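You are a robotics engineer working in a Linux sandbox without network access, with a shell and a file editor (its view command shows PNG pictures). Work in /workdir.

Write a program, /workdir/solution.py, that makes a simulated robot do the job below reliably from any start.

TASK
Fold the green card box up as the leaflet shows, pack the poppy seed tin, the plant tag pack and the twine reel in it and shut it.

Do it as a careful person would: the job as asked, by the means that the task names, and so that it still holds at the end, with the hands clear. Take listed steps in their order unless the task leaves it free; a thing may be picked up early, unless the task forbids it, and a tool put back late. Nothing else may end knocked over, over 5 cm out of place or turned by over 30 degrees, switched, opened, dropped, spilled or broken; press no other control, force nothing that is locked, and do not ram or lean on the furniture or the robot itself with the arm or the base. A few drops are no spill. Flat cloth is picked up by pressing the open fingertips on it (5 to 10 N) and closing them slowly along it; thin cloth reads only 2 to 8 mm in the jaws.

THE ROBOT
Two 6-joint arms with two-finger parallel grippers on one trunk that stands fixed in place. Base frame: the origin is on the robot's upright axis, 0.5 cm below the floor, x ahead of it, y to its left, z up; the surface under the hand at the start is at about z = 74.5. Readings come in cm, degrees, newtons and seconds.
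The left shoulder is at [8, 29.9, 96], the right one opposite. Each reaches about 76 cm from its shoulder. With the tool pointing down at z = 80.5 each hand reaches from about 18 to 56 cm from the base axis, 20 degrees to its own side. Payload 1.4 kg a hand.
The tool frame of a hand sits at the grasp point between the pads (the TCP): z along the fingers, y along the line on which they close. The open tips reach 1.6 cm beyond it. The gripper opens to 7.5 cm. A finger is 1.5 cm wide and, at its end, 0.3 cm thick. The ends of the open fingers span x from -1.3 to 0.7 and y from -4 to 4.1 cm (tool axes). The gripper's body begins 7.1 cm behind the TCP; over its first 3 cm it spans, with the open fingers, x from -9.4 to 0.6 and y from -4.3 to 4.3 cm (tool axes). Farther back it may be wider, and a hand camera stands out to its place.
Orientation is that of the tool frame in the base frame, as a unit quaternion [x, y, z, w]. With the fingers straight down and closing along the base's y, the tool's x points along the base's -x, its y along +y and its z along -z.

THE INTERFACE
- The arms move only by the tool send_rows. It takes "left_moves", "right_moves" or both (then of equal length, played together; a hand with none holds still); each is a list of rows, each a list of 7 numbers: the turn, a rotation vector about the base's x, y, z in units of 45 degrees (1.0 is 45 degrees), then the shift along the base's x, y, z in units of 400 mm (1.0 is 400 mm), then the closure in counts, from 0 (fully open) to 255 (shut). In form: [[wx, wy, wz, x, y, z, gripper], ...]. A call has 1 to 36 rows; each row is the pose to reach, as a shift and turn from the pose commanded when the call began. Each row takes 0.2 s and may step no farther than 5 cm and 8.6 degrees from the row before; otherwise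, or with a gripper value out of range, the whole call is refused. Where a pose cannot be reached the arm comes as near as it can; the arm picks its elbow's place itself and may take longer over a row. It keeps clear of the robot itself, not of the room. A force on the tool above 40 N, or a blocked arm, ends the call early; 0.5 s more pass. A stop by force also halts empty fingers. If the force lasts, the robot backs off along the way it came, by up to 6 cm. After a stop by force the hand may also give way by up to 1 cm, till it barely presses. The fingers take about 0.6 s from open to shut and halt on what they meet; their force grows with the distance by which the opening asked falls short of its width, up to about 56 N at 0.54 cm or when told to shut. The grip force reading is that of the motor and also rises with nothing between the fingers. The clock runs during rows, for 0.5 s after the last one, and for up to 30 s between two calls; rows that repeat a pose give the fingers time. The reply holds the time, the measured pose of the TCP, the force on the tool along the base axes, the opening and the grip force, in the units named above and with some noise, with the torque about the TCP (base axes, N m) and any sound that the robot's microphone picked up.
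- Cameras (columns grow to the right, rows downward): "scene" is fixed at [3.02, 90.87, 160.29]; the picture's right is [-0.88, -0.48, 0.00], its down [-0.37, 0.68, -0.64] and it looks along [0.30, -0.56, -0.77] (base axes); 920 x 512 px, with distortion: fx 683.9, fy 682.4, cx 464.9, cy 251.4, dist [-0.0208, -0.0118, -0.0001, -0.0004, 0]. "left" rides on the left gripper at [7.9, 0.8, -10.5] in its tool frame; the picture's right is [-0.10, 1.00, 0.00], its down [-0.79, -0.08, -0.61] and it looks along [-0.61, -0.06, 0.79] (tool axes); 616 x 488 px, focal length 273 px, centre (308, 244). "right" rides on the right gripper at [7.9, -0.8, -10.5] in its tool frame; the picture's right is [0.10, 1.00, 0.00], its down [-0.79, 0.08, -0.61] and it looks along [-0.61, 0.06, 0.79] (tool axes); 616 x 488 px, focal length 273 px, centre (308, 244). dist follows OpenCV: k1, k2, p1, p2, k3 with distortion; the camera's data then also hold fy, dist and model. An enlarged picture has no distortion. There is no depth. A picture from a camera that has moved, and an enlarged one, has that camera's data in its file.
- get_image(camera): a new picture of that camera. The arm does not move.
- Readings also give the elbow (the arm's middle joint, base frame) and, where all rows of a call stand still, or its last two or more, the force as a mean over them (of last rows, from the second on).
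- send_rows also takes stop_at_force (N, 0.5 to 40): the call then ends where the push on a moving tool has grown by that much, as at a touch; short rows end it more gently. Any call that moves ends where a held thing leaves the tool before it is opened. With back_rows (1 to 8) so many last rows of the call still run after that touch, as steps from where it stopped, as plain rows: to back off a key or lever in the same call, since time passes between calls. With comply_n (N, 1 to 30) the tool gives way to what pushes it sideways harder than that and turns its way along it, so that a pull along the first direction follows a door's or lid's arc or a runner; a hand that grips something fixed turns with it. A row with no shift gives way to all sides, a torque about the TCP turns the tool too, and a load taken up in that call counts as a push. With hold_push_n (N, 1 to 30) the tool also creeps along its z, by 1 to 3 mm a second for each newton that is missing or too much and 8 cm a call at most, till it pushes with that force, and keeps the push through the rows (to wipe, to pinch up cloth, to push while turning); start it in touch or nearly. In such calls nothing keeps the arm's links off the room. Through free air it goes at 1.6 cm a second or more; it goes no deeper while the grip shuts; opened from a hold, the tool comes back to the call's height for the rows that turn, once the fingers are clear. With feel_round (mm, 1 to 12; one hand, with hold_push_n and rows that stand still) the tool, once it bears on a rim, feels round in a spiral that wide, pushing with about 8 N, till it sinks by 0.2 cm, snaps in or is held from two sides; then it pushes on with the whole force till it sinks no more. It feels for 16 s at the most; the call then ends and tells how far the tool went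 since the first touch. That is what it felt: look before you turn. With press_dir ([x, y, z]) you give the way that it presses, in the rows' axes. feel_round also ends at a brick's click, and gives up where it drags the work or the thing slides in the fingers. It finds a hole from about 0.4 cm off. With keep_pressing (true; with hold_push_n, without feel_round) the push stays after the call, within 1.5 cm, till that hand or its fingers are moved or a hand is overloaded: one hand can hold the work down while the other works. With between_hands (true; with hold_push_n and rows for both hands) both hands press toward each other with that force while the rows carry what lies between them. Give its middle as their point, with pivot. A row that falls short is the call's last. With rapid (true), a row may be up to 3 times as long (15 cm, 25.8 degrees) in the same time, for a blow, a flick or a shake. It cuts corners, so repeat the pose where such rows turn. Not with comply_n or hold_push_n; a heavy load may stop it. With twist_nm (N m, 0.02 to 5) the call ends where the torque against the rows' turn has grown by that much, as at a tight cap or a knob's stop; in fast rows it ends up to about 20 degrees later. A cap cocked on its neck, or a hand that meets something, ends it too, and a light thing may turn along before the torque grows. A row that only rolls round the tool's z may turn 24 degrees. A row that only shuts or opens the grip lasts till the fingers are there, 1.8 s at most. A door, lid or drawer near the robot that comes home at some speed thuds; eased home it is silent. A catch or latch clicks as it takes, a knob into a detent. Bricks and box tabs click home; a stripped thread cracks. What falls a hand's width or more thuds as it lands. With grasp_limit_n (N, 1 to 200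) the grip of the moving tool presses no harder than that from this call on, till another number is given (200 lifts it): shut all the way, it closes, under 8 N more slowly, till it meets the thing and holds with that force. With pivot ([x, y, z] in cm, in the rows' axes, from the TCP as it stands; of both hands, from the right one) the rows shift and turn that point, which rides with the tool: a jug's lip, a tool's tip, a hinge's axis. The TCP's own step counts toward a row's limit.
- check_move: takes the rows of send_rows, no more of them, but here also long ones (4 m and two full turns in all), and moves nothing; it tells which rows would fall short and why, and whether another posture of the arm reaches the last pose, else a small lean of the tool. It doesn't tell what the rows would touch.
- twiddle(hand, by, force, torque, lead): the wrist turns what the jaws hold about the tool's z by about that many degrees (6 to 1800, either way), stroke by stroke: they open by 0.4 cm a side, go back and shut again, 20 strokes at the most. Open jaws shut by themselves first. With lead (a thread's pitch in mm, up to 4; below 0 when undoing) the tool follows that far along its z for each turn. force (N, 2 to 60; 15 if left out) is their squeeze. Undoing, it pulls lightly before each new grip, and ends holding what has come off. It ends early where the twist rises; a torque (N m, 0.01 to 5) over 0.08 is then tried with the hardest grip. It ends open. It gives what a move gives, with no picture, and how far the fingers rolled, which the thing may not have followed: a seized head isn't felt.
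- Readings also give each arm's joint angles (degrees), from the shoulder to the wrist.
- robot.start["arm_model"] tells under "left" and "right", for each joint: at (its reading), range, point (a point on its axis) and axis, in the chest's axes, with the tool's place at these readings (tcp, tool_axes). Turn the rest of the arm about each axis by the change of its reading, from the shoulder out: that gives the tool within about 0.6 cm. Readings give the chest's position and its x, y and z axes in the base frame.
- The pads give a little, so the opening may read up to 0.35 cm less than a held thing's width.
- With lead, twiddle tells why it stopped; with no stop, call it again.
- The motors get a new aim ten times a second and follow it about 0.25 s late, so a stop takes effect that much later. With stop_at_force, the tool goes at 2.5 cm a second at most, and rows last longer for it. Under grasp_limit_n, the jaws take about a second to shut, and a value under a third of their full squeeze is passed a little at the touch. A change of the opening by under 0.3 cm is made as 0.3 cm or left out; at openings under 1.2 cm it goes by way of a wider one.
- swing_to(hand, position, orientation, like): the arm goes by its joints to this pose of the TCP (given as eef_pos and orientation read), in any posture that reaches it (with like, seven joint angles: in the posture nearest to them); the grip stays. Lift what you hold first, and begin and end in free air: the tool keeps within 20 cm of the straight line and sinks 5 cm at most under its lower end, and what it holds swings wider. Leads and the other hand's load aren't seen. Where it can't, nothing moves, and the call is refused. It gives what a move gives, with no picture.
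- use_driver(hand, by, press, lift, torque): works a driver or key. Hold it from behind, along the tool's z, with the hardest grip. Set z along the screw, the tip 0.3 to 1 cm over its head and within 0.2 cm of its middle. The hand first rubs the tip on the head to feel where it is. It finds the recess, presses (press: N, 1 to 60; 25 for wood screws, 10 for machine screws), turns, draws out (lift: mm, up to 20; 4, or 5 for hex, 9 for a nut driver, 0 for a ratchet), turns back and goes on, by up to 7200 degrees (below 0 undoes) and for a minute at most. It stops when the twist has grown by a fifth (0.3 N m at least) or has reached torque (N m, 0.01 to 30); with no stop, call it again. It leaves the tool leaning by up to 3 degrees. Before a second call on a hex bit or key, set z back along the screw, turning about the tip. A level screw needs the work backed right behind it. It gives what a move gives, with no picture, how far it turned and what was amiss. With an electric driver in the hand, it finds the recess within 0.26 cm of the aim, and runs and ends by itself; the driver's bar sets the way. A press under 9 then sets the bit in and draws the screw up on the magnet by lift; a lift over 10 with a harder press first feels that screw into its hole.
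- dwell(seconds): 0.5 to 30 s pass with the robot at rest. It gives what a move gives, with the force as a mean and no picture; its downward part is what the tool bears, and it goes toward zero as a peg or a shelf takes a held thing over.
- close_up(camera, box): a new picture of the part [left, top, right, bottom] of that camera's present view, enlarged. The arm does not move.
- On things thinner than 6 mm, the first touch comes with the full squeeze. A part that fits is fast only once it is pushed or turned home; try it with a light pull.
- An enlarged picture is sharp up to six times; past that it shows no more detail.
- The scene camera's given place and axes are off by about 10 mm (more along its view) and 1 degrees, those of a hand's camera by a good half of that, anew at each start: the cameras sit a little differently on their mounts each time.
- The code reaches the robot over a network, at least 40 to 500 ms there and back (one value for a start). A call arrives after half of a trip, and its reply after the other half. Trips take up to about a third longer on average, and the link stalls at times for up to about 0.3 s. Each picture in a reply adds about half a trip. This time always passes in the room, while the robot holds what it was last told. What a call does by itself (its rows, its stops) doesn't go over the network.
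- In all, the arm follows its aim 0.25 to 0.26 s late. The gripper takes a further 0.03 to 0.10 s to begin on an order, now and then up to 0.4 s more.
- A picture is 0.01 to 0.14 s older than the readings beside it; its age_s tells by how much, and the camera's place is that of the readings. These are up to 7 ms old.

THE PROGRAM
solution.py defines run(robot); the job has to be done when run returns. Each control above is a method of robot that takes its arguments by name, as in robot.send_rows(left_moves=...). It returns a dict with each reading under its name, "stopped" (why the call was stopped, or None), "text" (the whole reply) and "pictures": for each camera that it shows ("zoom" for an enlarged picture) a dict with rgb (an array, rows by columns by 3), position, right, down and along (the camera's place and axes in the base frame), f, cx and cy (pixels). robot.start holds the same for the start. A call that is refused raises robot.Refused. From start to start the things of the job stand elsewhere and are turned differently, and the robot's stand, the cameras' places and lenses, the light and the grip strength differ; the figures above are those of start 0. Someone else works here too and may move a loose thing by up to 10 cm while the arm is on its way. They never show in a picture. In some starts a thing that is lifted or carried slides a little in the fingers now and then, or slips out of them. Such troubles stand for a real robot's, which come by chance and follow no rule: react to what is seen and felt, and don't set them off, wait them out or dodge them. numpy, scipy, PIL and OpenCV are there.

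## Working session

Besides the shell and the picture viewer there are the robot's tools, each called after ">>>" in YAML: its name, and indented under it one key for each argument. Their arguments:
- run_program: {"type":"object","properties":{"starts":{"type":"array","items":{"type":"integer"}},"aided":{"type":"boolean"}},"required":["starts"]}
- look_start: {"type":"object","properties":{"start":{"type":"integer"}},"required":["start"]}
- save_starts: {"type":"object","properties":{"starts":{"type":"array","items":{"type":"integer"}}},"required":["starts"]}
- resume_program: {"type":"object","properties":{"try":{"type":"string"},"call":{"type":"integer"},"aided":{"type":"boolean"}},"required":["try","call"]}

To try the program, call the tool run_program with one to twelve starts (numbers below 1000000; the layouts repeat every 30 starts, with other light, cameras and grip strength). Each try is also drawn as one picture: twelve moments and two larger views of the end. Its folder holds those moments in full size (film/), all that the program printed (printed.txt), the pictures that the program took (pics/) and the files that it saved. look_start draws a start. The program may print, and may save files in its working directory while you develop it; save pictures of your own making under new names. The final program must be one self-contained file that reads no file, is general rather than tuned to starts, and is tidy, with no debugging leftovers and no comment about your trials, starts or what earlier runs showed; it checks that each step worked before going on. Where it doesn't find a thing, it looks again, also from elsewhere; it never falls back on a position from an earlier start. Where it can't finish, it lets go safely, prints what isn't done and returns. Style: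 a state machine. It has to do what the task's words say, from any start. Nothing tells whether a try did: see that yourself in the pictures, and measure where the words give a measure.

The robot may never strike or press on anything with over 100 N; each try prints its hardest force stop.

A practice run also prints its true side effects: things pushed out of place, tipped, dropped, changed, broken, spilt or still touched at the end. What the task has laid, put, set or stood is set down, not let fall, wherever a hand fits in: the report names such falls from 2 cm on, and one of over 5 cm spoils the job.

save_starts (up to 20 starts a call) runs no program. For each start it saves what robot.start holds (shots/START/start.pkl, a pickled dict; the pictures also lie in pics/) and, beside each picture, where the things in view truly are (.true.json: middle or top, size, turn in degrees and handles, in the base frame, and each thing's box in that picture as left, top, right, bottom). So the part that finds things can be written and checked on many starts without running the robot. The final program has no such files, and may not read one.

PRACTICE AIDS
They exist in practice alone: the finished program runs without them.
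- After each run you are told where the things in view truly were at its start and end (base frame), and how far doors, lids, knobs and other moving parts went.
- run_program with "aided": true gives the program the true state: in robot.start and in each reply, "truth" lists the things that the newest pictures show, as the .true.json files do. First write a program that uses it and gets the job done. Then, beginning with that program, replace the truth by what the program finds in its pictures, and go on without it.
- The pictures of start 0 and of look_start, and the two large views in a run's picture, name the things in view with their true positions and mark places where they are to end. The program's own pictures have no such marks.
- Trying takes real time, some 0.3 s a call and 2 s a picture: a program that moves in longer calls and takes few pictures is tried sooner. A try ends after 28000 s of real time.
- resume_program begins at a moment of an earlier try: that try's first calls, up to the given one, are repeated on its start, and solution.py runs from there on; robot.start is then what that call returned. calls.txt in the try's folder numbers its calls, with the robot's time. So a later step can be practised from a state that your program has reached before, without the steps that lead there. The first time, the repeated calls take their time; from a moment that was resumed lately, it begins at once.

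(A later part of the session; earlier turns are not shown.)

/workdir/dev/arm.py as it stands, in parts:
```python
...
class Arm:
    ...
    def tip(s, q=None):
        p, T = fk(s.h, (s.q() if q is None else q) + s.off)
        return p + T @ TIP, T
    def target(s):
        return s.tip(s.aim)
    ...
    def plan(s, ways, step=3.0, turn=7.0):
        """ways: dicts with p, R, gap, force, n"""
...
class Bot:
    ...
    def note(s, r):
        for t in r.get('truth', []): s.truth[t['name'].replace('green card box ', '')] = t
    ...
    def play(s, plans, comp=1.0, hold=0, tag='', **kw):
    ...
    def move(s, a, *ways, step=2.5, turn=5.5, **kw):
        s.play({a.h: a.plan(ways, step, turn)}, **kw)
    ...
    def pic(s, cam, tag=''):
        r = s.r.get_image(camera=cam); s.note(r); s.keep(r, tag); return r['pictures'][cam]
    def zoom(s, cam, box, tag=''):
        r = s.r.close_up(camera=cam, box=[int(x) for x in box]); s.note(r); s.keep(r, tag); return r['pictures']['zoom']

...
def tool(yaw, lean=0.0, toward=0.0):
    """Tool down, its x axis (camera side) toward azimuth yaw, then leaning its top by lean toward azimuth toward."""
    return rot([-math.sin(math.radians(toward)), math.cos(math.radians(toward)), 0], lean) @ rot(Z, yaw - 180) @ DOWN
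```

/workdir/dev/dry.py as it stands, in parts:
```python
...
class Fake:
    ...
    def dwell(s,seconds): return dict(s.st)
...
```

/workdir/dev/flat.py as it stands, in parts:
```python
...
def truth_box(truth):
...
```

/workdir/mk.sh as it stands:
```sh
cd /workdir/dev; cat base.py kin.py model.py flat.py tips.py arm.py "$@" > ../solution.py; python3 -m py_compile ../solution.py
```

```bash
cd /workdir && cat dev/arm.py dev/e2.py dev/dry.py
```

```text
from scipy.optimize import least_squares
TIP = np.array([0.15, 0.0, 1.55])
LAG = np.array([0.2, 1.2, 0.8, 0.7, 0.65, 0.85])
STIFF = np.array([80.0, 80, 80, 10, 10, 10])
CAM_R = {h: Rot.from_matrix(np.array([[-0.0974 * s, 0.9952, 0], [-0.787, -0.0768 * s, -0.6122], [-0.6093, -0.0597 * s, 0.7907]]).T).as_matrix() for h, s in SIDE.items()}
CAM_P = {h: np.array([7.9, 0.785 * s, -10.39]) for h, s in SIDE.items()}
TIP_MARKS = np.array([[0.68, -3.85, 1.52], [0.68, 3.85, 1.52]])
class Unreachable(Exception): pass

class Arm:
    def __init__(s, bot, h):
        s.b = bot; s.h = h; s.off = np.zeros(6); s.mount = np.zeros(6)
        s.cmd = s.read_pose(); s.way = np.zeros(6); s.aim = s.q(); s.force = np.zeros(3)
        s.gap = bot.last[h + "_opening"]; s.bias = np.zeros(6)
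    def read_pose(s):
        r = s.b.last
        return np.array(r[s.h + "_eef_pos"], float), Rot.from_quat(r[s.h + "_orientation"]).as_matrix()
    def q(s):
        return joints_of(s.b.last, s.h)
    def tip(s, q=None):
        p, T = fk(s.h, (s.q() if q is None else q) + s.off)
        return p + T @ TIP, T
    def target(s):
        return s.tip(s.aim)
    def camera(s, q=None, off=None, mount=None):
        off = s.off if off is None else off; m = s.mount if mount is None else mount
        p, T = fk(s.h, (s.q() if q is None else q) + off)
        return T @ rotv(np.radians(m[:3])) @ CAM_R[s.h], p + T @ (CAM_P[s.h] + m[3:])
    def solve(s, p, T):
        q, m = ik(s.h, p - T @ TIP, T)
        if q is None: return None, m
        q = q - s.off
        return q, min(m, np.min(q - LOW), np.min(HIGH - q))
    def plan(s, ways, step=3.0, turn=7.0):
        """ways: dicts with p, R, gap, force, n"""
        p, R = s.target(); g = s.gap; F = s.force; out = []
        for w in ways:
            p1 = np.array(w.get('p', p), float); R1 = w.get('R', R); g1 = w.get('gap', g); F1 = np.array(w.get('force', F), float)
            rv = logr(R1 @ R.T)
            n = max(w.get('n', 1), math.ceil(np.linalg.norm(p1 - p) / w.get('step', step)), math.ceil(math.degrees(np.linalg.norm(rv)) / turn))
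            for t in np.arange(1, n + 1) / n:
                q, m = s.solve(p + (p1 - p) * t, rotv(rv * t) @ R)
                if m < 2: raise Unreachable(s.h, p + (p1 - p) * t, q, m)
                out.append((q, g + (g1 - g) * t, F + (F1 - F) * t))
            p, R, g, F = p1, R1, g1, F1
        return out
    def row(s, q, gap, F, comp):
        s.way = np.clip(s.way + (q - s.aim) / 0.15, -1, 1); s.aim = q; s.gap = gap; s.force = F
        p, T, P, A = fk(s.h, q, True)
        tau = (A * np.cross(p + T @ TIP - P, F)).sum(1) / 100
        s.qc = q + comp * LAG * s.way + np.degrees(tau / STIFF) + s.bias
        return fk(s.h, np.clip(s.qc, LOW + .5, HIGH - .5)), float(np.clip(255 * (1 - gap / 7.5), 0, 255))

class Bot:
    def __init__(s, robot):
        s.r = robot; s.last = robot.start
        s.arm = {h: Arm(s, h) for h in SIDE}; s.L = s.arm['left']; s.R = s.arm['right']
        s.keep(robot.start, 'start'); s.truth = {}; s.note(robot.start)
    def note(s, r):
        for t in r.get('truth', []): s.truth[t['name'].replace('green card box ', '')] = t
    def keep(s, r, tag):
        LOG.append((tag, {k: v for k, v in r.items() if k != 'pictures'}, {c: {a: b for a, b in p.items() if a != 'rgb'} for c, p in (r.get('pictures') or {}).items()},
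                    {h: dict(cmd=a.cmd, aim=a.aim, off=a.off, mount=a.mount, qc=getattr(a, 'qc', None), way=a.way) for h, a in s.arm.items()}))
    def play(s, plans, comp=1.0, hold=0, tag='', **kw):
        steps = []; last = {h: (s.arm[h].cmd, 255 * (1 - s.arm[h].gap / 7.5)) for h in plans}
        for i in range(max(len(p) for p in plans.values()) + hold):
            now = {h: s.arm[h].row(*pl[min(i, len(pl) - 1)], comp) for h, pl in plans.items()}
            d = {h: (now[h][0][0] - last[h][0][0], logr(now[h][0][1] @ last[h][0][1].T), now[h][1] - last[h][1]) for h in plans}
            k = max(max(1, math.ceil(np.linalg.norm(x[0]) / 4.6), math.ceil(math.degrees(np.linalg.norm(x[1])) / 8.2)) for x in d.values())
            for t in np.arange(1, k + 1) / k:
                steps.append({h: (last[h][0][0] + d[h][0] * t, rotv(d[h][1] * t) @ last[h][0][1], min(255, max(0, last[h][1] + d[h][2] * t))) for h in plans})
            last = now
        for i0 in range(0, len(steps), 36):
            moves = {}; part = steps[i0:i0 + 36]
            for h in plans:
                a = s.arm[h]; p0, R0 = a.cmd
                moves[h + '_moves'] = [[float(x) for x in (*(logr(R @ R0.T) / (math.pi / 4)), *((p - p0) / 40), g)] for p, R, g in (st[h] for st in part)]
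                a.cmd = part[-1][h][:2]
            s.last = s.r.send_rows(**moves, **kw); s.note(s.last); s.keep(s.last, tag)
            if s.last['stopped']:
                print('STOPPED', s.last['stopped'])
                for h in plans: a = s.arm[h]; a.cmd = a.read_pose(); a.aim = a.q()
                break
            extra = [l for l in s.last['text'].split('\n') if not l.startswith(('time_s', 'left', 'right', 'chest'))]
            if extra: print('TEXT', extra)
    def move(s, a, *ways, step=2.5, turn=5.5, **kw):
        s.play({a.h: a.plan(ways, step, turn)}, **kw)
    def settle(s, a, n=2):
        for i in range(n):
            e = a.aim - a.q()
            if np.linalg.norm(a.tip()[0] - a.target()[0]) < 0.1: break
            big = np.abs(e) > 0.12; same = np.sign(e) == np.sign(a.way)
            a.bias = a.bias + np.where(big & same, e, 0); a.way = np.where(big, np.sign(e), a.way)
            a.bias = np.where(big & ~same, 0, a.bias)
            s.move(a, {}, hold=1)
        a.bias = np.zeros(6)
    def show(s, a, tag='', box=None):
        p, R = a.tip(); pt, Rt = a.target(); r = s.last; h = a.h
        Rb, pb = box or (np.eye(3), np.zeros(3))
        print(tag, h[0], 'p', (Rb.T @ (p - pb)).round(2), 'err', (Rb.T @ (p - pt)).round(2), 'dq', (a.q() - a.qc).round(1), 'F', r[h + '_ft_force'], 'op', r[h + '_opening'])
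    def angles(s, *names):
        print('   ', {k: t['now'] for k, t in s.truth.items() if 'now' in t and (abs(t['now']) > .5)}, s.truth['green card box']['centre'], s.truth['green card box']['yaw'], s.truth['green card box']['tilt'])
    def pic(s, cam, tag=''):
        r = s.r.get_image(camera=cam); s.note(r); s.keep(r, tag); return r['pictures'][cam]
    def zoom(s, cam, box, tag=''):
        r = s.r.close_up(camera=cam, box=[int(x) for x in box]); s.note(r); s.keep(r, tag); return r['pictures']['zoom']

def calibrate_truth(b, a, Rb, pb, poses):
    obs = []; pics = []
    for p, R in poses:
        b.move(a, dict(p=p, R=R, gap=7.5), hold=1); pic = b.pic(a.h, 'cal'); Rc, pc = a.camera()
        res = fit_flat(pic, Rb.T @ Rc, Rb.T @ (pc - pb)); pics.append(pic)
        obs.append((a.q(), Rb @ res[0], Rb @ res[1] + pb))
    tips = find_tips(pics)[:, :2]
    def res(x):
        out = [x[:6] / 1.2, x[6:9] / .5, x[9:12] / .6]
        for q, R2, p2 in obs:
            Rc, pc = a.camera(q, x[:6], x[6:12])
            out += [np.degrees(logr(R2 @ Rc.T)) / .3, (p2 + R2[:, 2] * 14 - pc - Rc[:, 2] * 14) / .15]
        d = (TIP_MARKS - CAM_P[a.h] - x[9:12]) @ (rotv(np.radians(x[6:9])) @ CAM_R[a.h])
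        out.append(((d[:, :2] / d[:, 2:] * 272.7 + [308, 244]) - tips).ravel() / .5)
        return np.concatenate(out)
    s = least_squares(res, np.zeros(12)); a.off = s.x[:6]; a.mount = s.x[6:]
    print(a.h, 'cal', s.x.round(2), 'chi2', round(2 * s.cost, 1), len(s.fun))

def tool(yaw, lean=0.0, toward=0.0):
    """Tool down, its x axis (camera side) toward azimuth yaw, then leaning its top by lean toward azimuth toward."""
    return rot([-math.sin(math.radians(toward)), math.cos(math.radians(toward)), 0], lean) @ rot(Z, yaw - 180) @ DOWN
def main(b):
    np.set_printoptions(suppress=True, linewidth=200)
    Rb,pb=box=truth_box(b.r.start['truth'])
    W=lambda u,v,z: pb+Rb@[u,v,z]
    T=lambda y,l=0,t=0: Rb@tool(y,l,t)
    L,R=b.L,b.R
    L.off=np.array([0.4,-0.54,0.73,-0.29,0.87,-2.46]); R.off=np.array([-0.05,-0.29,0.8,-0.2,1.01,0.73])
    b.move(L,dict(p=W(-3,18,10),R=T(180,0,90)))
    b.move(R,dict(p=W(0,0,8),R=T(180,42,-90),gap=0),dict(p=W(0,1,2)),hold=1)
    b.move(R,dict(p=W(0,1,.3),n=2),dict(force=[0,0,-15],n=2))
    gap=3.0; f=8
    def P(v,z,al): 
        R_=T(180,al,90); return dict(p=W(0,v,z)-R_[:,1]*gap/2,R=R_)
    def show(tag):
        p,R_=L.tip(); e=p-L.target()[0]; p=Rb.T@(p+R_[:,1]*gap/2-pb); r=b.last
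        print(tag,p.round(2),(Rb.T@e).round(2),'F',r['left_ft_force'],'ang',b.truth['left side']['now'],b.truth['green card box']['tilt'],b.truth['green card box']['centre'])
    b.move(L,dict(**P(14.8,2,0),gap=gap),hold=1)
    b.move(L,dict(**P(14.8,-.1,0),n=3),hold=1); show('down')
    b.play({'left':L.plan([dict(**P(14.4,-.1,0),force=Rb@[0,-f,-1],n=4)]),'right':R.plan([dict(force=Rb@[0,3,-15],n=4)])},hold=1); show('push')
    for th in (4,10,16,22,30,38,46):
        t=math.radians(th)
        b.move(L,dict(**P(9.66+4.73*math.cos(t),4.73*math.sin(t)-.1,0),force=Rb@[0,-f*math.cos(t)-2*math.sin(t),-f*math.sin(t)+2*math.cos(t)],n=2),hold=1); show('th %s'%th)
    b.pic('left')
    b.move(L,dict(force=Rb@[0,-2.5,0],n=2)); show('relax')
    b.move(L,dict(**P(13.0,2.8,30))); show('lean')
    for th in (60,75,90,105,120,135):
        t=math.radians(th); r=3.5
        b.move(L,dict(**P(9.66+r*math.cos(t)+.15*math.sin(t),r*math.sin(t)-.15*math.cos(t),30),force=Rb@[0,-2*math.sin(t),2*math.cos(t)],n=3),hold=1); show('th %s'%th)
        if th in (75,90,105,120,135):
            if th==90: b.pic('left')
            t=math.radians(th-60)
            b.move(L,dict(**P(9.66+r*math.cos(t)+.15*math.sin(t),max(1,r*math.sin(t)),40),force=[0,0,0],n=4),hold=3); show('  rel')
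    b.move(L,dict(**P(17,4,30)),hold=5); show('off')
    b.last=b.r.dwell(seconds=20); b.note(b.last); show('wait')
    b.pic('left'); b.pic('right')
import sys,pickle,numpy as np
exec(open('solution.py').read())
st=int(sys.argv[1]); import json
S=pickle.load(open(f'shots/{st}/start.pkl','rb')); S['truth']=json.load(open(f'shots/{st}/pics/000_scene.true.json'))['things']
class Fake:
    def __init__(s): s.start=S; s.st=dict(S); s.cmd={h:(np.array(S[h+'_eef_pos']),Rot.from_quat(S[h+'_orientation']).as_matrix()) for h in SIDE}; s.t=0; s.n=0
    def send_rows(s,**k):
        s.n+=1
        for h in SIDE:
            rows=k.get(h+'_moves')
            if not rows: continue
            assert len(rows)<=36
            p0,R0=s.cmd[h]; p,R=p0,R0
            for r in rows:
                p1=p0+40*np.array(r[3:6]); R1=rotv(np.array(r[:3])*np.pi/4)@R0
                assert np.linalg.norm(p1-p)<5 and np.degrees(np.linalg.norm(logr(R1@R.T)))<8.6,('step',np.linalg.norm(p1-p),np.degrees(np.linalg.norm(logr(R1@R.T))))
                p,R=p1,R1
            s.cmd[h]=(p,R); q,m=ik(h,p,R); s.st[h+'_joint angles']=np.insert(q,2,0); s.st[h+'_eef_pos']=p; s.st[h+'_orientation']=Rot.from_matrix(R).as_quat(); s.st[h+'_opening']=7.5*(1-r[6]/255)
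            n=len(rows)
        s.t+=n*.2+.7
        return dict(s.st)
    def dwell(s,seconds): return dict(s.st)
    def get_image(s,camera): return dict(pictures={camera:S['pictures'][camera]})
    def close_up(s,camera,box): return dict(pictures={'zoom':S['pictures'][camera]})
def calibrate_truth(b,a,Rb,pb,poses):
    for p,R in poses: b.move(a,dict(p=p,R=R,gap=7.5))
import io,contextlib
f=Fake()
with contextlib.redirect_stdout(io.StringIO()): main(Bot(f))
print('ok',f.n,'calls',round(f.t),'s')
```

```bash
cd /workdir && cat dev/flat.py dev/tips.py; cat last.py mont.py
```

```text
from scipy import ndimage
def inside(poly, pts):
    poly = np.asarray(poly); a = poly[None]; b = np.roll(poly, -1, 0)[None]; p = pts[:, None]
    cond = (a[..., 1] > p[..., 1]) != (b[..., 1] > p[..., 1])
    with np.errstate(all='ignore'):
        x = a[..., 0] + (p[..., 1] - a[..., 1]) * (b[..., 0] - a[..., 0]) / (b[..., 1] - a[..., 1])
    return (cond & (p[..., 0] < x)).sum(1) % 2 == 1
def flat_samples(step=0.4):
    P = []; N = []
    for n, (_, _, _, poly) in PANELS.items():
        poly = np.array(poly)
        for a, b in zip(poly, np.roll(poly, -1, 0)):
            L = np.linalg.norm(b - a)
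            if L < 0.7: continue
            t = (b - a) / L; k = max(1, int(L / step))
            for s in (np.arange(k) + .5) / k:
                P.append(a + (b - a) * s); N.append([t[1], -t[0]])
    P = np.array(P); N = np.array(N); ok = np.ones(len(P), bool)
    for n, (_, _, _, poly) in PANELS.items():
        ok &= ~inside(poly, P + 0.6 * N) & ~inside(poly, P + 0.1 * N)
    return P[ok], N[ok]
FP, FN = flat_samples()
def proj(pic, Rc, pc, P):
    d = (P - pc) @ Rc
    return d[:, :2] / np.maximum(d[:, 2:], 1e-3) * pic['f'] + [pic['cx'] - .5, pic['cy'] - .5], d
def fit_flat(pic, Rc, pc, draw=None):
    """camera pose in the box frame"""
    im = pic['rgb'].astype('f4'); g = (im[..., 1] - im[..., 0]) / (im[..., 1] + im[..., 0] + 20)
    red = im[..., 0]; H, W = red.shape; lum = im.max(2)
    for rng in (40, 30, 20, 12, 8, 5, 3, 3, 3):
        N3 = np.c_[FN, 0 * FN[:, 0]]
        vis = ((pc[:2] - FP) * FN).sum(1) > 0
        P = np.c_[FP, np.where(vis, -HALF, HALF)]
        x, d = proj(pic, Rc, pc, P)
        T3 = np.c_[-FN[:, 1], FN[:, 0], 0 * FN[:, 0]]
        t = proj(pic, Rc, pc, P + .01 * T3)[0] - x; t /= np.linalg.norm(t, axis=1)[:, None] + 1e-9
        n = np.c_[t[:, 1], -t[:, 0]]; n *= np.sign(((proj(pic, Rc, pc, P + .01 * N3)[0] - x) * n).sum(1))[:, None]
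        s = np.arange(-rng - 4, rng + 4.01, .5)
        xy = x[:, None] + n[:, None] * s[None, :, None]
        smp = lambda a: cv2.remap(a, xy[..., 0].astype('f4'), xy[..., 1].astype('f4'), cv2.INTER_LINEAR, borderMode=cv2.BORDER_REPLICATE)
        r = smp(red); gg = smp(g)
        gr = ndimage.gaussian_filter1d(r, 1.2, axis=1, order=1)
        sc = gr * (np.roll(gg, 8, 1) > .1) * (np.roll(gg, -6, 1) < .04); sc[:, :8] = 0; sc[:, -8:] = 0
        k = np.argmax(sc * (1 - .5 * np.abs(s) / (rng + 4)), 1); i = np.arange(len(k)); k = np.clip(k, 1, len(s) - 2)
        a, b, c = gr[i, k - 1], gr[i, k], gr[i, k + 1]
        e = s[k] + .5 * np.clip((a - c) / (2 * (a - 2 * b + c) - 1e-9), -1, 1)
        ok = (sc[i, k] > 4) & (d[:, 2] > 3) & (x[:, 0] > 3) & (x[:, 0] < W - 4) & (x[:, 1] > 3) & (x[:, 1] < H - 4)
        if ok.sum() < 20: return None
        d, n, e, x = d[ok], n[ok], e[ok], x[ok]
        G = np.c_[n, -(n * d[:, :2]).sum(1) / d[:, 2]] * pic['f'] / d[:, 2:]
        J = np.c_[np.cross(G, d), -G]
        dx = np.zeros(6)
        for it in range(6):
            res = e - J @ dx; w = 1 / (1 + (res / (rng / 5 if it else rng)) ** 2) ** 2
            A = (J.T * w) @ J + np.diag([100] * 3 + [.3] * 3); dx = np.linalg.solve(A, (J.T * w) @ e)
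        pc = pc + Rc @ dx[3:]; Rc = Rc @ rotv(dx[:3])
    res = e - J @ dx; good = np.abs(res) < 1
    if draw:
        o = pic['rgb'][..., ::-1].copy()
        for p, gd in zip(x, good): cv2.circle(o, tuple(np.round(p).astype(int)), 1, (0, 0, 255) if gd else (255, 0, 0), -1)
        cv2.imwrite(draw, o)
    return Rc, pc, good.sum(), np.sqrt(np.mean(res[good] ** 2)), np.linalg.inv(A) * .3 ** 2
def truth_box(truth):
    T = {t['name']: t for t in truth}
    ref = {'left side': (0, 9.66), 'right side': (0, -9.66), 'front wall': (-6.66, 0), 'back wall': (6.66, 0)}
    A = [(0, 0)]; B = [T['green card box']['centre']]
    for k, v in ref.items():
        if 'green card box ' + k in T: A.append(v); B.append(T['green card box ' + k]['pivot'])
    A = np.array(A, float); B = np.array(B); a = A - A.mean(0); b = B[:, :2] - B[:, :2].mean(0)
    yaw = math.atan2((a[:, 0] * b[:, 1] - a[:, 1] * b[:, 0]).sum(), (a * b).sum()) if len(A) > 2 else math.radians(T['green card box']['yaw'] + 90)
    R = Rz(yaw)
    z = (B[:, 2].mean() + np.mean(T['green card box']['foot_top_z'])) / 2
    return R, np.r_[B[:, :2].mean(0) - R[:2, :2] @ A.mean(0), z]
def find_tips(pics):
    """Pixel places of the two open fingertips, from pictures of one hand camera."""
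    im = np.max([cv2.GaussianBlur(p['rgb'].max(2).astype('f4'), (0, 0), .6) for p in pics], 0)
    out = []
    for x0 in (232, 380):
        w = im[180:260, x0 - 25:x0 + 25]
        w = cv2.resize(w, None, fx=8, fy=8, interpolation=cv2.INTER_CUBIC)
        lo = np.percentile(w[480:], 15); hi = np.percentile(w[:200], 50)
        lab, n = ndimage.label(w < (lo + hi) / 2)
        k = np.bincount(lab[-8:].ravel(), minlength=2)[1:].argmax() + 1
        ys, xs = np.nonzero(lab == k); top = ys.min()
        out.append([x0 - 25 + (xs[ys < top + 20].mean() + .5) / 8, 180 + (np.sort(ys)[10] + .5) / 8, hi - lo])
    return np.array(out)
import sys,glob
from mont import *
d=sys.argv[1] if '/' in sys.argv[1] else sorted(glob.glob('runs/'+sys.argv[1]+'*'))[-1]
f=sorted(glob.glob(d+'/pics/*.png'))
sel=eval('f['+sys.argv[2]+']') if ':' in sys.argv[2] else [f[int(i)] for i in sys.argv[2].split(',')]
montage(sel,int(sys.argv[3]) if len(sys.argv)>3 else 3,'m.png',float(sys.argv[4]) if len(sys.argv)>4 else 1,[x.split('/')[-1][:-4] for x in sel])
import sys, cv2, numpy as np
def montage(files, cols, out, scale=1.0, labels=None):
    ims=[cv2.imread(f) if isinstance(f,str) else f for f in files]
    h=max(i.shape[0] for i in ims); w=max(i.shape[1] for i in ims)
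    rows=(len(ims)+cols-1)//cols
    M=np.zeros((rows*h,cols*w,3),np.uint8)
    for k,i in enumerate(ims):
        i=i.copy()
        if labels: cv2.putText(i,str(labels[k]),(5,25),0,0.8,(0,0,255),2)
        M[k//cols*h:k//cols*h+i.shape[0],k%cols*w:k%cols*w+i.shape[1]]=i
    if scale!=1: M=cv2.resize(M,None,fx=scale,fy=scale,interpolation=cv2.INTER_AREA)
    cv2.imwrite(out,M)
```

View /workdir/start0/pics/000_scene.png

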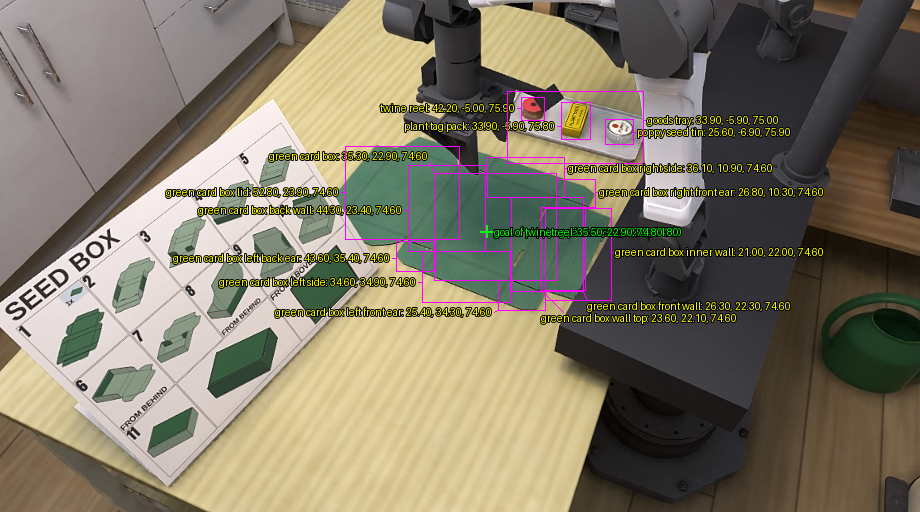

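```bash
cd /workdir && ls runs/011_start18 runs/011_start18/film pics start0/pics; cat shots/18/pics/000_scene.true.json | head -c 6000
```

```text
pics:

runs/011_start18:
calls.txt
film
film.png
log.pkl
pics
printed.txt
solution.py

runs/011_start18/film:
00_0s.png
01_7s.png
02_14s.png
03_14s.png
04_20s.png
05_25s.png
06_32s.png
07_37s.png
08_44s.png
09_44s.png
10_67s.png
11_67s.png

start0/pics:
000_left.json
000_left.png
000_right.json
000_right.png
000_scene.json
000_scene.png
{"time_s": 0.0, "things": [{"name": "green card box", "centre": [41.2, 8.8, 75.0], "size": [19.3, 13.3, 0.3], "yaw": -92.0, "tilt": 0, "foot_top_z": [74.9, 75.2], "box": [423, 257, 513, 318]}, {"name": "poppy seed tin", "centre": [31.7, -19.6, 76.2], "size": [4.8, 4.8, 1.8], "yaw": -86.0, "tilt": 0, "foot_top_z": [75.3, 77.2], "box": [593, 318, 617, 342]}, {"name": "green card box inside", "top": [41.4, 8.8, 75.2], "size": [16.6, 9.6], "yaw": -92.0}, {"name": "plant tag pack", "centre": [39.7, -19.0, 76.3], "size": [7.4, 3.4, 1.9], "yaw": -82.0, "tilt": 0, "foot_top_z": [75.3, 77.2], "box": [580, 282, 612, 304]}, {"name": "twine reel", "centre": [47.7, -18.4, 76.3], "size": [4.1, 4.1, 2.0], "yaw": -86.0, "tilt": 0, "foot_top_z": [75.3, 77.3], "box": [585, 246, 605, 266]}, {"name": "green card box inner wall", "centre": [26.8, 9.3, 75.0], "handles": [[25.3, 9.3, 75.0]], "moves": "turns", "axis": [0.03, 1.0, 0.0], "pivot": [29.1, 9.2, 75.0], "now": 0.0, "shut_open": [90.0, 0.0], "box": [445, 344, 512, 368]}, {"name": "green card box wall top", "centre": [29.5, 9.2, 75.0], "moves": "turns", "axis": [0.03, 1.0, 0.0], "pivot": [29.8, 9.2, 75.0], "now": -0.0, "shut_open": [90.0, 0.0], "box": [470, 341, 511, 344]}, {"name": "green card box front wall", "centre": [32.2, 9.1, 75.0], "moves": "turns",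 "axis": [0.03, 1.0, 0.0], "pivot": [34.5, 9.0, 75.0], "now": -0.0, "shut_open": [90.0, 0.0], "box": [422, 318, 511, 342]}, {"name": "goods tray", "centre": [39.7, -19.0, 75.5], "size": [12.3, 24.6, 1.3], "yaw": -86.0, "tilt": 0, "foot_top_z": [74.9, 76.2], "box": [564, 236, 636, 353]}, {"name": "green card box right front ear", "centre": [31.6, -2.9, 75.0], "handles": [[29.3, -2.4, 75.0]], "moves": "turns", "axis": [0.03, 1.0, 0.0], "pivot": [34.5, -3.1, 75.0], "now": -0.0, "shut_open": [90.0, 0.0], "box": [516, 319, 536, 347]}, {"name": "green card box right side", "centre": [40.8, -3.2, 75.0], "moves": "turns", "axis": [-1.0, 0.03, 0.0], "pivot": [40.9, -0.8, 75.0], "now": 0.0, "shut_open": [90.0, 0.0], "box": [530, 289, 536, 319]}, {"name": "green card box left front ear", "centre": [32.3, 21.1, 75.0], "handles": [[30.0, 20.2, 75.0]], "moves": "turns", "axis": [0.03, 1.0, 0.0], "pivot": [35.3, 21.1, 75.0], "now": -0.0, "shut_open": [90.0, 0.0], "box": [402, 315, 422, 344]}, {"name": "green card box left side", "centre": [41.6, 20.8, 75.0], "moves": "turns", "axis": [1.0, -0.03, 0.0], "pivot": [41.5, 18.5, 75.0], "now": 0.0, "shut_open": [90.0, 0.0], "box": [402, 258, 426, 317]}, {"name": "green card box back wall", "centre": [50.2, 8.5, 75.0], "moves": "turns", "axis": [-0.03, -1.0, 0.0], "pivot": [47.8, 8.6, 75.0], "now": -0.0, "shut_open": [90.0, 0.0], "box": [426, 236, 514, 260]}, {"name": "green card box right back ear", "centre": [49.8, -3.5, 75.0], "handles": [[51.8, -3.1, 75.0]], "moves": "turns", "axis": [-0.03, -1.0, 0.0], "pivot": [47.1, -3.5, 75.0], "now": 0.0, "shut_open": [90.0, 0.0], "box": [516, 237, 535, 258]}, {"name": "green card box left back ear", "centre": [50.5, 20.5, 75.0], "handles": [[52.5, 19.5, 75.0]], "moves": "turns", "axis": [-0.03, -1.0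, 0.0], "pivot": [47.9, 20.7, 75.0], "now": 0.0, "shut_open": [90.0, 0.0], "box": [405, 235, 425, 259]}]}
```

```bash
cd /workdir && cat > dev/e2.py <<'EOF'
def main(b):
    np.set_printoptions(suppress=True, linewidth=200)
    Rb,pb=box=truth_box(b.r.start['truth'])
    W=lambda u,v,z: pb+Rb@[u,v,z]
    T=lambda y,l=0,t=0: Rb@tool(y,l,t)
    L,R=b.L,b.R
    L.off=np.array([0.4,-0.54,0.73,-0.29,0.87,-2.46]); R.off=np.array([-0.05,-0.29,0.8,-0.2,1.01,0.73])
    b.move(L,dict(p=W(-3,18,10),R=T(180,0,90)))
    b.move(R,dict(p=W(0,0,8),R=T(180,42,-90),gap=0),dict(p=W(0,1,2)),hold=1)
    b.move(R,dict(p=W(0,1,.3),n=2),dict(force=[0,0,-15],n=2))
    gap=4.0; f=8; al=8
    def P(v,z,al): 
        R_=T(180,al,90); return dict(p=W(0,v,z)-R_[:,1]*gap/2*sg,R=R_)
    sg=np.sign(T(180)[:,1]@Rb[:,1])
    def show(tag):
        p,R_=L.tip(); e=p-L.target()[0]; p=Rb.T@(p+sg*R_[:,1]*gap/2-pb); r=b.last
        print(tag,p.round(2),(Rb.T@e).round(2),'F',r['left_ft_force'],'ang',b.truth['left side']['now'],b.truth['green card box']['tilt'],b.truth['green card box']['centre'])
    b.move(L,dict(**P(14.8,2,al),gap=gap),hold=1)
    b.move(L,dict(**P(14.8,-.15,al),n=3),dict(force=[0,0,-2]),hold=1); show('down')
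    b.play({'left':L.plan([dict(**P(14.4,-.1,al),force=Rb@[0,-f,-1],n=4)]),'right':R.plan([dict(force=Rb@[0,3,-15],n=4)])},hold=1); show('push')
    for th in (4,10,16,22,30,38,46):
        t=math.radians(th)
        b.move(L,dict(**P(9.66+4.73*math.cos(t),4.73*math.sin(t)-.1,al),force=Rb@[0,-f*math.cos(t)-2*math.sin(t),-f*math.sin(t)+2*math.cos(t)],n=2),hold=1); show('th %s'%th)
    b.pic('left')
    b.move(L,dict(**P(16,3,al),force=[0,0,0],n=3),hold=2); show('relax')
    b.last=b.r.dwell(seconds=10); b.note(b.last); show('wait')
    b.pic('left')
EOF
bash mk.sh e2.py && python3 dev/dry.py 18
```

```text
ok 14 calls 25 s
```

>>> run_program:
  starts: [18]
  aided: true

```text
start 18: the program ran to its end; ended at 35 s after 17 calls; force stops 0; side effects: swap box is still touched; picture: runs/012_start18/film.png
truly, at the start (base frame, cm): green card box middle [41.2, 8.8, 75.0], turned -92.0 degrees; poppy seed tin middle [31.7, -19.6, 76.2], turned -86.0 degrees; green card box inside top [41.4, 8.8, 75.2], turned -92.0 degrees; plant tag pack middle [39.7, -19.0, 76.3], turned -82.0 degrees; twine reel middle [47.7, -18.4, 76.3], turned -86.0 degrees; green card box inner wall middle [26.8, 9.3, 75.0], turned to 0.0 degrees (shut 90.0, open 0.0); green card box wall top middle [29.5, 9.2, 75.0], turned to -0.0 degrees (shut 90.0, open 0.0); green card box front wall middle [32.2, 9.1, 75.0], turned to -0.0 degrees (shut 90.0, open 0.0); goods tray middle [39.7, -19.0, 75.5], turned -86.0 degrees; green card box right front ear middle [31.6, -2.9, 75.0], turned to -0.0 degrees (shut 90.0, open 0.0); green card box right side middle [40.8, -3.2, 75.0], turned to 0.0 degrees (shut 90.0, open 0.0); green card box left front ear middle [32.3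, 21.1, 75.0], turned to -0.0 degrees (shut 90.0, open 0.0); green card box left side middle [41.6, 20.8, 75.0], turned to 0.0 degrees (shut 90.0, open 0.0); green card box back wall middle [50.2, 8.5, 75.0], turned to -0.0 degrees (shut 90.0, open 0.0); green card box right back ear middle [49.8, -3.5, 75.0], turned to 0.0 degrees (shut 90.0, open 0.0); green card box left back ear middle [50.5, 20.5, 75.0], turned to 0.0 degrees (shut 90.0, open 0.0)
truly, at the end (base frame, cm): green card box middle [41.2, 8.9, 75.0], turned -92.0 degrees; green card box inside top [41.4, 8.8, 75.2], turned -92.0 degrees; twine reel middle [47.7, -18.4, 76.3], turned -86.0 degrees; green card box left side middle [41.6, 20.9, 75.1], turned to 2.3 degrees (shut 90.0, open 0.0); green card box back wall middle [50.2, 8.6, 75.0], turned to 0.0 degrees (shut 90.0, open 0.0); green card box left back ear middle [50.5, 20.6, 75.1], turned to 0.0 degrees (shut 90.0, open 0.0); green card box front wall middle [32.2, 9.1, 75.1], turned to -0.0 degrees (shut 90.0, open 0.0); green card box left front ear middle [32.3, 21.1, 75.1], turned to 0.0 degrees (shut 90.0, open 0.0); green card box right side middle [40.8, -3.2, 75.1], turned to 0.0 degrees (shut 90.0, open 0.0); green card box wall top middle [29.5, 9.2, 75.1], turned to -0.0 degrees (shut 90.0, open 0.0); green card box right back ear middle [49.8, -3.4, 75.1], turned to 0.0 degrees (shut 90.0, open 0.0); green card box inner wall middle [26.8, 9.3, 75.1], turned to -0.0 degrees (shut 90.0, open 0.0); green card box right front ear middle [31.6, -2.8, 75.1], turned to 0.0 degrees (shut 90.0, open 0.0); green card box lid middle [58.7, 8.3, 75.0], turned to -0.0 degrees (shut 90.0, open 0.0); green card box left lid wing middle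 [59.3, 19.2, 75.0], turned to 0.0 degrees (shut 90.0, open 0.0); green card box right lid wing middle [58.6, -2.7, 75.1], turned to 0.0 degrees (shut 90.0, open 0.0)
truly, parts that move: green card box inner wall turns from 90 (shut) to 0 (open) degrees: 0 at the start, 0 to 0 on the way, -0 at the end; green card box wall top turns from 90 (shut) to 0 (open) degrees: -0 at the start, -0 to -0 on the way, -0 at the end; green card box front wall turns from 90 (shut) to 0 (open) degrees: -0 at the start, -0 to -0 on the way, -0 at the end; green card box right front ear turns from 90 (shut) to 0 (open) degrees: -0 at the start, -0 to -0 on the way, 0 at the end; green card box right side turns from 90 (shut) to 0 (open) degrees: 0 at the start, 0 to 0 on the way, 0 at the end; green card box left front ear turns from 90 (shut) to 0 (open) degrees: -0 at the start, -0 to -0 on the way, 0 at the end; green card box left side turns from 90 (shut) to 0 (open) degrees: 0 at the start, 0 to 15.7 on the way, 2.3 at the end; green card box back wall turns from 90 (shut) to 0 (open) degrees: -0 at the start, -0 to -0 on the way, 0 at the end
down [-0.44 14.86 -0.12] [-0.42  0.06  0.02] F [-0.6, 0.9, 6.3] ang 0.0 0 [41.2, 8.8, 75.0]
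push [-0.35 13.94 -0.02] [-0.32 -0.45  0.12] F [-2.9, 7.4, 4.4] ang -0.0 0 [41.2, 8.8, 75.0]
th 4 [-0.3  13.94  0.34] [-0.28 -0.44  0.15] F [0.5, 7.0, -1.8] ang 3.1 0 [41.2, 8.8, 75.0]
th 10 [-0.32 13.94  0.48] [-0.29 -0.37 -0.2 ] F [2.0, 7.5, -2.8] ang 4.5 0 [41.2, 8.8, 75.0]
th 16 [-0.34 13.94  0.61] [-0.31 -0.26 -0.55] F [0.7, 9.1, -2.7] ang 6.6 0 [41.2, 8.8, 75.0]
th 22 [-0.32 13.88  0.88] [-0.3  -0.16 -0.76] F [1.4, 9.2, -4.4] ang 9.2 0 [41.2, 8.8, 75.0]
th 30 [-0.35 13.81  1.19] [-0.34  0.06 -1.05] F [0.9, 8.9, -4.6] ang 12.9 0 [41.2, 8.8, 75.0]
th 38 [-0.32 13.74  1.42] [-0.3   0.35 -1.39] F [0.7, 9.5, -3.9] ang 15.7 0 [41.2, 8.8, 75.0]
th 46 [-0.2   9.68  2.6 ] [-0.22 -3.23 -0.51] F [1.4, 0.1, -1.7] ang 2.3 0 [41.2, 8.8, 75.0]
relax [ 0.14 15.59  2.7 ] [ 0.12 -0.4  -0.25] F [3.9, -0.5, -1.8] ang 2.3 0 [41.2, 8.8, 75.0]
wait [ 0.18 15.59  2.7 ] [ 0.17 -0.4  -0.26] F [2.7, 0.3, -1.6] ang 2.3 0 [41.2, 8.9, 75.0]
```

```bash
cd /workdir && cat > dev/e2.py <<'EOF'
def main(b):
    np.set_printoptions(suppress=True, linewidth=200)
    Rb,pb=box=truth_box(b.r.start['truth'])
    W=lambda u,v,z: pb+Rb@[u,v,z]
    T=lambda y,l=0,t=0: Rb@tool(y,l,t)
    L,R=b.L,b.R
    L.off=np.array([0.4,-0.54,0.73,-0.29,0.87,-2.46]); R.off=np.array([-0.05,-0.29,0.8,-0.2,1.01,0.73])
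    b.move(L,dict(p=W(-3,18,10),R=T(180,0,90)))
    b.move(R,dict(p=W(0,0,8),R=T(180,42,-90),gap=0),dict(p=W(0,1,2)),hold=1)
    b.move(R,dict(p=W(0,1,.3),n=2),dict(force=[0,0,-18],n=2))
    gap=6.0; f=12; al=6
    def P(v,z,al): 
        R_=T(180,al,90); return dict(p=W(0,v,z)-R_[:,1]*gap/2*sg,R=R_)
    sg=-np.sign(T(180)[:,1]@Rb[:,1])
    def show(tag):
        p,R_=L.tip(); e=p-L.target()[0]; p=Rb.T@(p+sg*R_[:,1]*gap/2-pb); r=b.last
        print(tag,p.round(2),(Rb.T@e).round(2),'F',r['left_ft_force'],r['left_opening'],'ang',b.truth['left side']['now'],b.truth['green card box']['tilt'],b.truth['green card box']['centre'])
    sg=-sg
    Z_=lambda: b.zoom('left',[200,170,420,300])
    b.move(L,dict(**P(14.8,2,al),gap=gap),hold=1)
    b.move(L,dict(**P(14.8,-.15,al),n=3),dict(force=[0,0,-2]),hold=1); show('down'); Z_()
    b.play({'left':L.plan([dict(**P(14.4,-.15,al),force=Rb@[0,-f,-2],n=4)]),'right':R.plan([dict(force=Rb@[0,4,-18],n=4)])},hold=1); show('push'); Z_()
    def arc(ths):
        ways=[]
        for th in ths:
            t=math.radians(th); ft=min(th/13,1)*5
            ways.append(dict(**P(9.66+4.73*math.cos(t),4.73*math.sin(t)-.1,al),force=Rb@[0,-f*math.cos(t)-ft*math.sin(t),-f*math.sin(t)+ft*math.cos(t)]))
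        b.move(L,*ways,hold=1); show('th %s'%th)
    arc([4,8,13,18,24]); Z_()
    arc([30,36,42,48]); Z_()
    b.move(L,dict(force=Rb@[0,-2,2],n=3)); show('less')
    b.move(L,dict(**P(16,3,al),force=[0,0,0],n=3),hold=2); show('relax')
    b.last=b.r.dwell(seconds=10); b.note(b.last); show('wait')
    b.pic('left')
EOF
bash mk.sh e2.py && python3 dev/dry.py 18
```

```text
ok 10 calls 21 s
```

>>> run_program:
  starts: [18]
  aided: true

```text
start 18: the program ran to its end; ended at 32 s after 16 calls; force stops 0; side effects: swap box is still touched; picture: runs/013_start18/film.png
truly, at the start (base frame, cm): green card box middle [41.2, 8.8, 75.0], turned -92.0 degrees; poppy seed tin middle [31.7, -19.6, 76.2], turned -86.0 degrees; green card box inside top [41.4, 8.8, 75.2], turned -92.0 degrees; plant tag pack middle [39.7, -19.0, 76.3], turned -82.0 degrees; twine reel middle [47.7, -18.4, 76.3], turned -86.0 degrees; green card box inner wall middle [26.8, 9.3, 75.0], turned to 0.0 degrees (shut 90.0, open 0.0); green card box wall top middle [29.5, 9.2, 75.0], turned to -0.0 degrees (shut 90.0, open 0.0); green card box front wall middle [32.2, 9.1, 75.0], turned to -0.0 degrees (shut 90.0, open 0.0); goods tray middle [39.7, -19.0, 75.5], turned -86.0 degrees; green card box right front ear middle [31.6, -2.9, 75.0], turned to -0.0 degrees (shut 90.0, open 0.0); green card box right side middle [40.8, -3.2, 75.0], turned to 0.0 degrees (shut 90.0, open 0.0); green card box left front ear middle [32.3, 21.1, 75.0], turned to -0.0 degrees (shut 90.0, open 0.0); green card box left side middle [41.6, 20.8, 75.0], turned to 0.0 degrees (shut 90.0, open 0.0); green card box back wall middle [50.2, 8.5, 75.0], turned to -0.0 degrees (shut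 90.0, open 0.0); green card box right back ear middle [49.8, -3.5, 75.0], turned to 0.0 degrees (shut 90.0, open 0.0); green card box left back ear middle [50.5, 20.5, 75.0], turned to 0.0 degrees (shut 90.0, open 0.0)
truly, at the end (base frame, cm): green card box middle [41.2, 8.9, 75.0], turned -92.0 degrees; green card box inside top [41.4, 8.9, 75.2], turned -92.0 degrees; twine reel middle [47.7, -18.4, 76.3], turned -86.0 degrees; green card box left side middle [41.6, 20.8, 75.5], turned to 11.2 degrees (shut 90.0, open 0.0); green card box back wall middle [50.2, 8.6, 75.0], turned to 0.0 degrees (shut 90.0, open 0.0); green card box front wall middle [32.2, 9.1, 75.1], turned to 0.0 degrees (shut 90.0, open 0.0); green card box left back ear middle [50.5, 20.5, 75.5], turned to 0.0 degrees (shut 90.0, open 0.0); green card box left front ear middle [32.3, 21.1, 75.5], turned to 0.0 degrees (shut 90.0, open 0.0); green card box right side middle [40.8, -3.2, 75.1], turned to 0.0 degrees (shut 90.0, open 0.0); green card box wall top middle [29.5, 9.2, 75.1], turned to -0.0 degrees (shut 90.0, open 0.0); green card box right back ear middle [49.8, -3.4, 75.1], turned to 0.0 degrees (shut 90.0, open 0.0); green card box inner wall middle [26.8, 9.3, 75.1], turned to -0.0 degrees (shut 90.0, open 0.0); green card box right front ear middle [31.6, -2.8, 75.1], turned to 0.0 degrees (shut 90.0, open 0.0); green card box lid middle [58.7, 8.3, 75.0], turned to -0.0 degrees (shut 90.0, open 0.0); green card box left lid wing middle [59.3, 19.2, 75.0], turned to 0.0 degrees (shut 90.0, open 0.0); green card box right lid wing middle [58.6, -2.7, 75.1], turned to 0.0 degrees (shut 90.0, open 0.0)
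truly, parts that move: green card box inner wall turns from 90 (shut) to 0 (open) degrees: 0 at the start, 0 to 0 on the way, -0 at the end; green card box wall top turns from 90 (shut) to 0 (open) degrees: -0 at the start, -0 to -0 on the way, -0 at the end; green card box front wall turns from 90 (shut) to 0 (open) degrees: -0 at the start, -0 to -0 on the way, 0 at the end; green card box right front ear turns from 90 (shut) to 0 (open) degrees: -0 at the start, -0 to -0 on the way, 0 at the end; green card box right side turns from 90 (shut) to 0 (open) degrees: 0 at the start, 0 to 0 on the way, 0 at the end; green card box left front ear turns from 90 (shut) to 0 (open) degrees: -0 at the start, -0 to -0 on the way, 0 at the end; green card box left side turns from 90 (shut) to 0 (open) degrees: 0 at the start, 0 to 32.5 on the way, 11.2 at the end; green card box back wall turns from 90 (shut) to 0 (open) degrees: -0 at the start, -0 to -0 on the way, 0 at the end
down [-0.35 14.83 -0.09] [-0.32  0.03  0.06] F [-0.4, 0.8, 6.3] 5.98 ang 0.0 0 [41.2, 8.8, 75.0]
push [-0.36 13.78 -0.07] [-0.32 -0.61  0.14] F [-4.3, 11.7, 4.5] 6.09 ang -0.0 0 [41.2, 8.8, 75.0]
th 24 [-0.31 13.55  1.35] [-0.29 -0.42 -0.4 ] F [0.3, 12.1, -2.2] 6.12 ang 14.9 0 [41.2, 8.8, 75.0]
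th 48 [-0.36 13.05  2.57] [-0.32  0.23 -0.85] F [0.3, 13.8, 1.1] 6.12 ang 31.9 0 [41.2, 8.8, 75.0]
less [-0.23 10.86  3.65] [-0.21 -1.94  0.43] F [0.3, -0.1, -2.7] 5.98 ang 11.2 0 [41.2, 8.8, 75.0]
relax [-0.29 15.6   2.77] [-0.31 -0.39 -0.16] F [4.5, -0.9, -0.9] 5.98 ang 11.2 0 [41.2, 8.8, 75.0]
wait [-0.28 15.67  2.77] [-0.3  -0.33 -0.16] F [4.9, -1.1, -1.4] 5.98 ang 11.2 0 [41.2, 8.9, 75.0]
```

```bash
cd /workdir && ls runs/013_start18/pics; python3 last.py 013 -5: 3 0.6
```

```text
000_left.json
000_left.png
000_right.json
000_right.png
000_scene.json
000_scene.png
008_zoom.json
008_zoom.png
010_zoom.json
010_zoom.png
012_zoom.json
012_zoom.png
015_zoom.json
015_zoom.png
020_left.json
020_left.png
```

View /workdir/m.png

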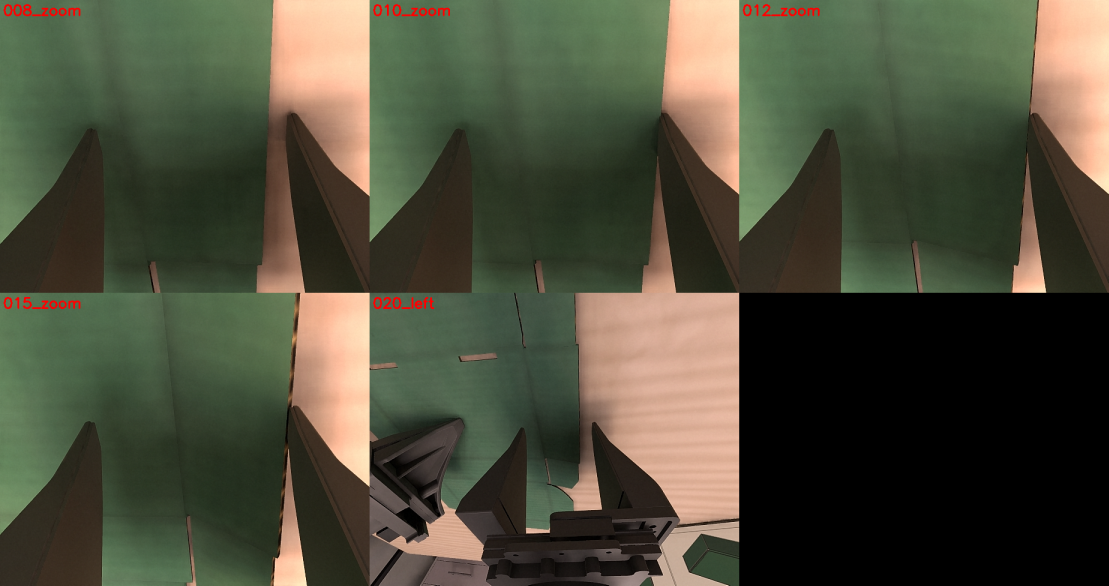

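```bash
cd /workdir && cat > dev/e2.py <<'EOF'
def main(b):
    np.set_printoptions(suppress=True, linewidth=200)
    Rb,pb=box=truth_box(b.r.start['truth'])
    W=lambda u,v,z: pb+Rb@[u,v,z]
    T=lambda y,l=0,t=0: Rb@tool(y,l,t)
    L,R=b.L,b.R
    L.off=np.array([0.4,-0.54,0.73,-0.29,0.87,-2.46]); R.off=np.array([-0.05,-0.29,0.8,-0.2,1.01,0.73])
    b.move(L,dict(p=W(-3,18,10),R=T(180,0,90)))
    b.move(R,dict(p=W(0,0,8),R=T(180,42,-90),gap=0),dict(p=W(0,0,2)),hold=1)
    b.move(R,dict(p=W(0,0,.3),n=2),dict(force=[0,0,-18],n=2))
    gap=6.0; f=12; al=6
    def P(v,z,al): 
        R_=T(180,al,90); return dict(p=W(0,v,z)-R_[:,1]*gap/2*sg,R=R_)
    sg=np.sign(T(180)[:,1]@Rb[:,1])
    def show(tag):
        p,R_=L.tip(); e=p-L.target()[0]; p=Rb.T@(p+sg*R_[:,1]*gap/2-pb); r=b.last
        print(tag,p.round(2),(Rb.T@e).round(2),'F',r['left_ft_force'],'ang',b.truth['left side']['now'],b.truth['green card box']['tilt'],b.truth['green card box']['centre'][1])
    b.move(L,dict(**P(14.8,2,al),gap=gap),hold=1)
    b.move(L,dict(**P(14.8,-.15,al),n=3),dict(force=[0,0,-2]),hold=1)
    b.play({'left':L.plan([dict(**P(14.0,-.15,al),force=Rb@[0,-f,-2],n=4)]),'right':R.plan([dict(force=Rb@[0,4,-18],n=4)])},hold=1); show('push')
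    def arc(ths):
        ways=[]
        for th in ths:
            t=math.radians(th); ft=min(th/13,1)*6
            ways.append(dict(**P(9.66+4.3*math.cos(t),4.5*math.sin(t)-.1,al),force=Rb@[0,-f*math.cos(t)-ft*math.sin(t),-f*math.sin(t)+ft*math.cos(t)]))
        b.move(L,*ways,hold=1); show('th %s'%th)
    arc([4,8,13,18,24,30,36,42,48])
    b.move(L,dict(**P(17,2,al),force=[0,0,0],n=3),hold=2); show('relax')
    gap=0
    b.move(L,dict(**P(16,.5,50),gap=0),dict(**P(15,.2,50)),hold=1); show('scoop')
    th0=10
    for th in (45,60,75,90,105,120,140,160):
        ways=[]; r=3.7
        for x in list(np.arange(th0,th,10))+[th]:
            t=math.radians(x); ft=5*(x>th-30)
            ways.append(dict(**P(9.66+r*math.cos(t)+.4*math.sin(t),max(.2,r*math.sin(t)-.4*math.cos(t)),50),force=Rb@[0,-ft*math.sin(t),ft*math.cos(t)]))
        b.move(L,*ways,hold=1); show('th %s'%th)
        if th in (90,):
            b.last=b.r.dwell(seconds=10); b.note(b.last); show('  wait')
        th0=max(th*.5-20,10); ways=[]
        for x in np.arange(th,th0,-10):
            t=math.radians(x)
            ways.append(dict(**P(9.66+r*math.cos(t)+.4*math.sin(t),max(.2,r*math.sin(t)-.4*math.cos(t)),50),force=[0,0,0]))
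        b.move(L,*ways,hold=1); show('   rel')
    b.move(L,dict(**P(17,3,50),force=[0,0,0],n=3),hold=2); show('relax')
    b.last=b.r.dwell(seconds=20); b.note(b.last); show('wait')
    b.pic('left')
EOF
bash mk.sh e2.py && python3 dev/dry.py 18
```

```text
ok 26 calls 63 s
```

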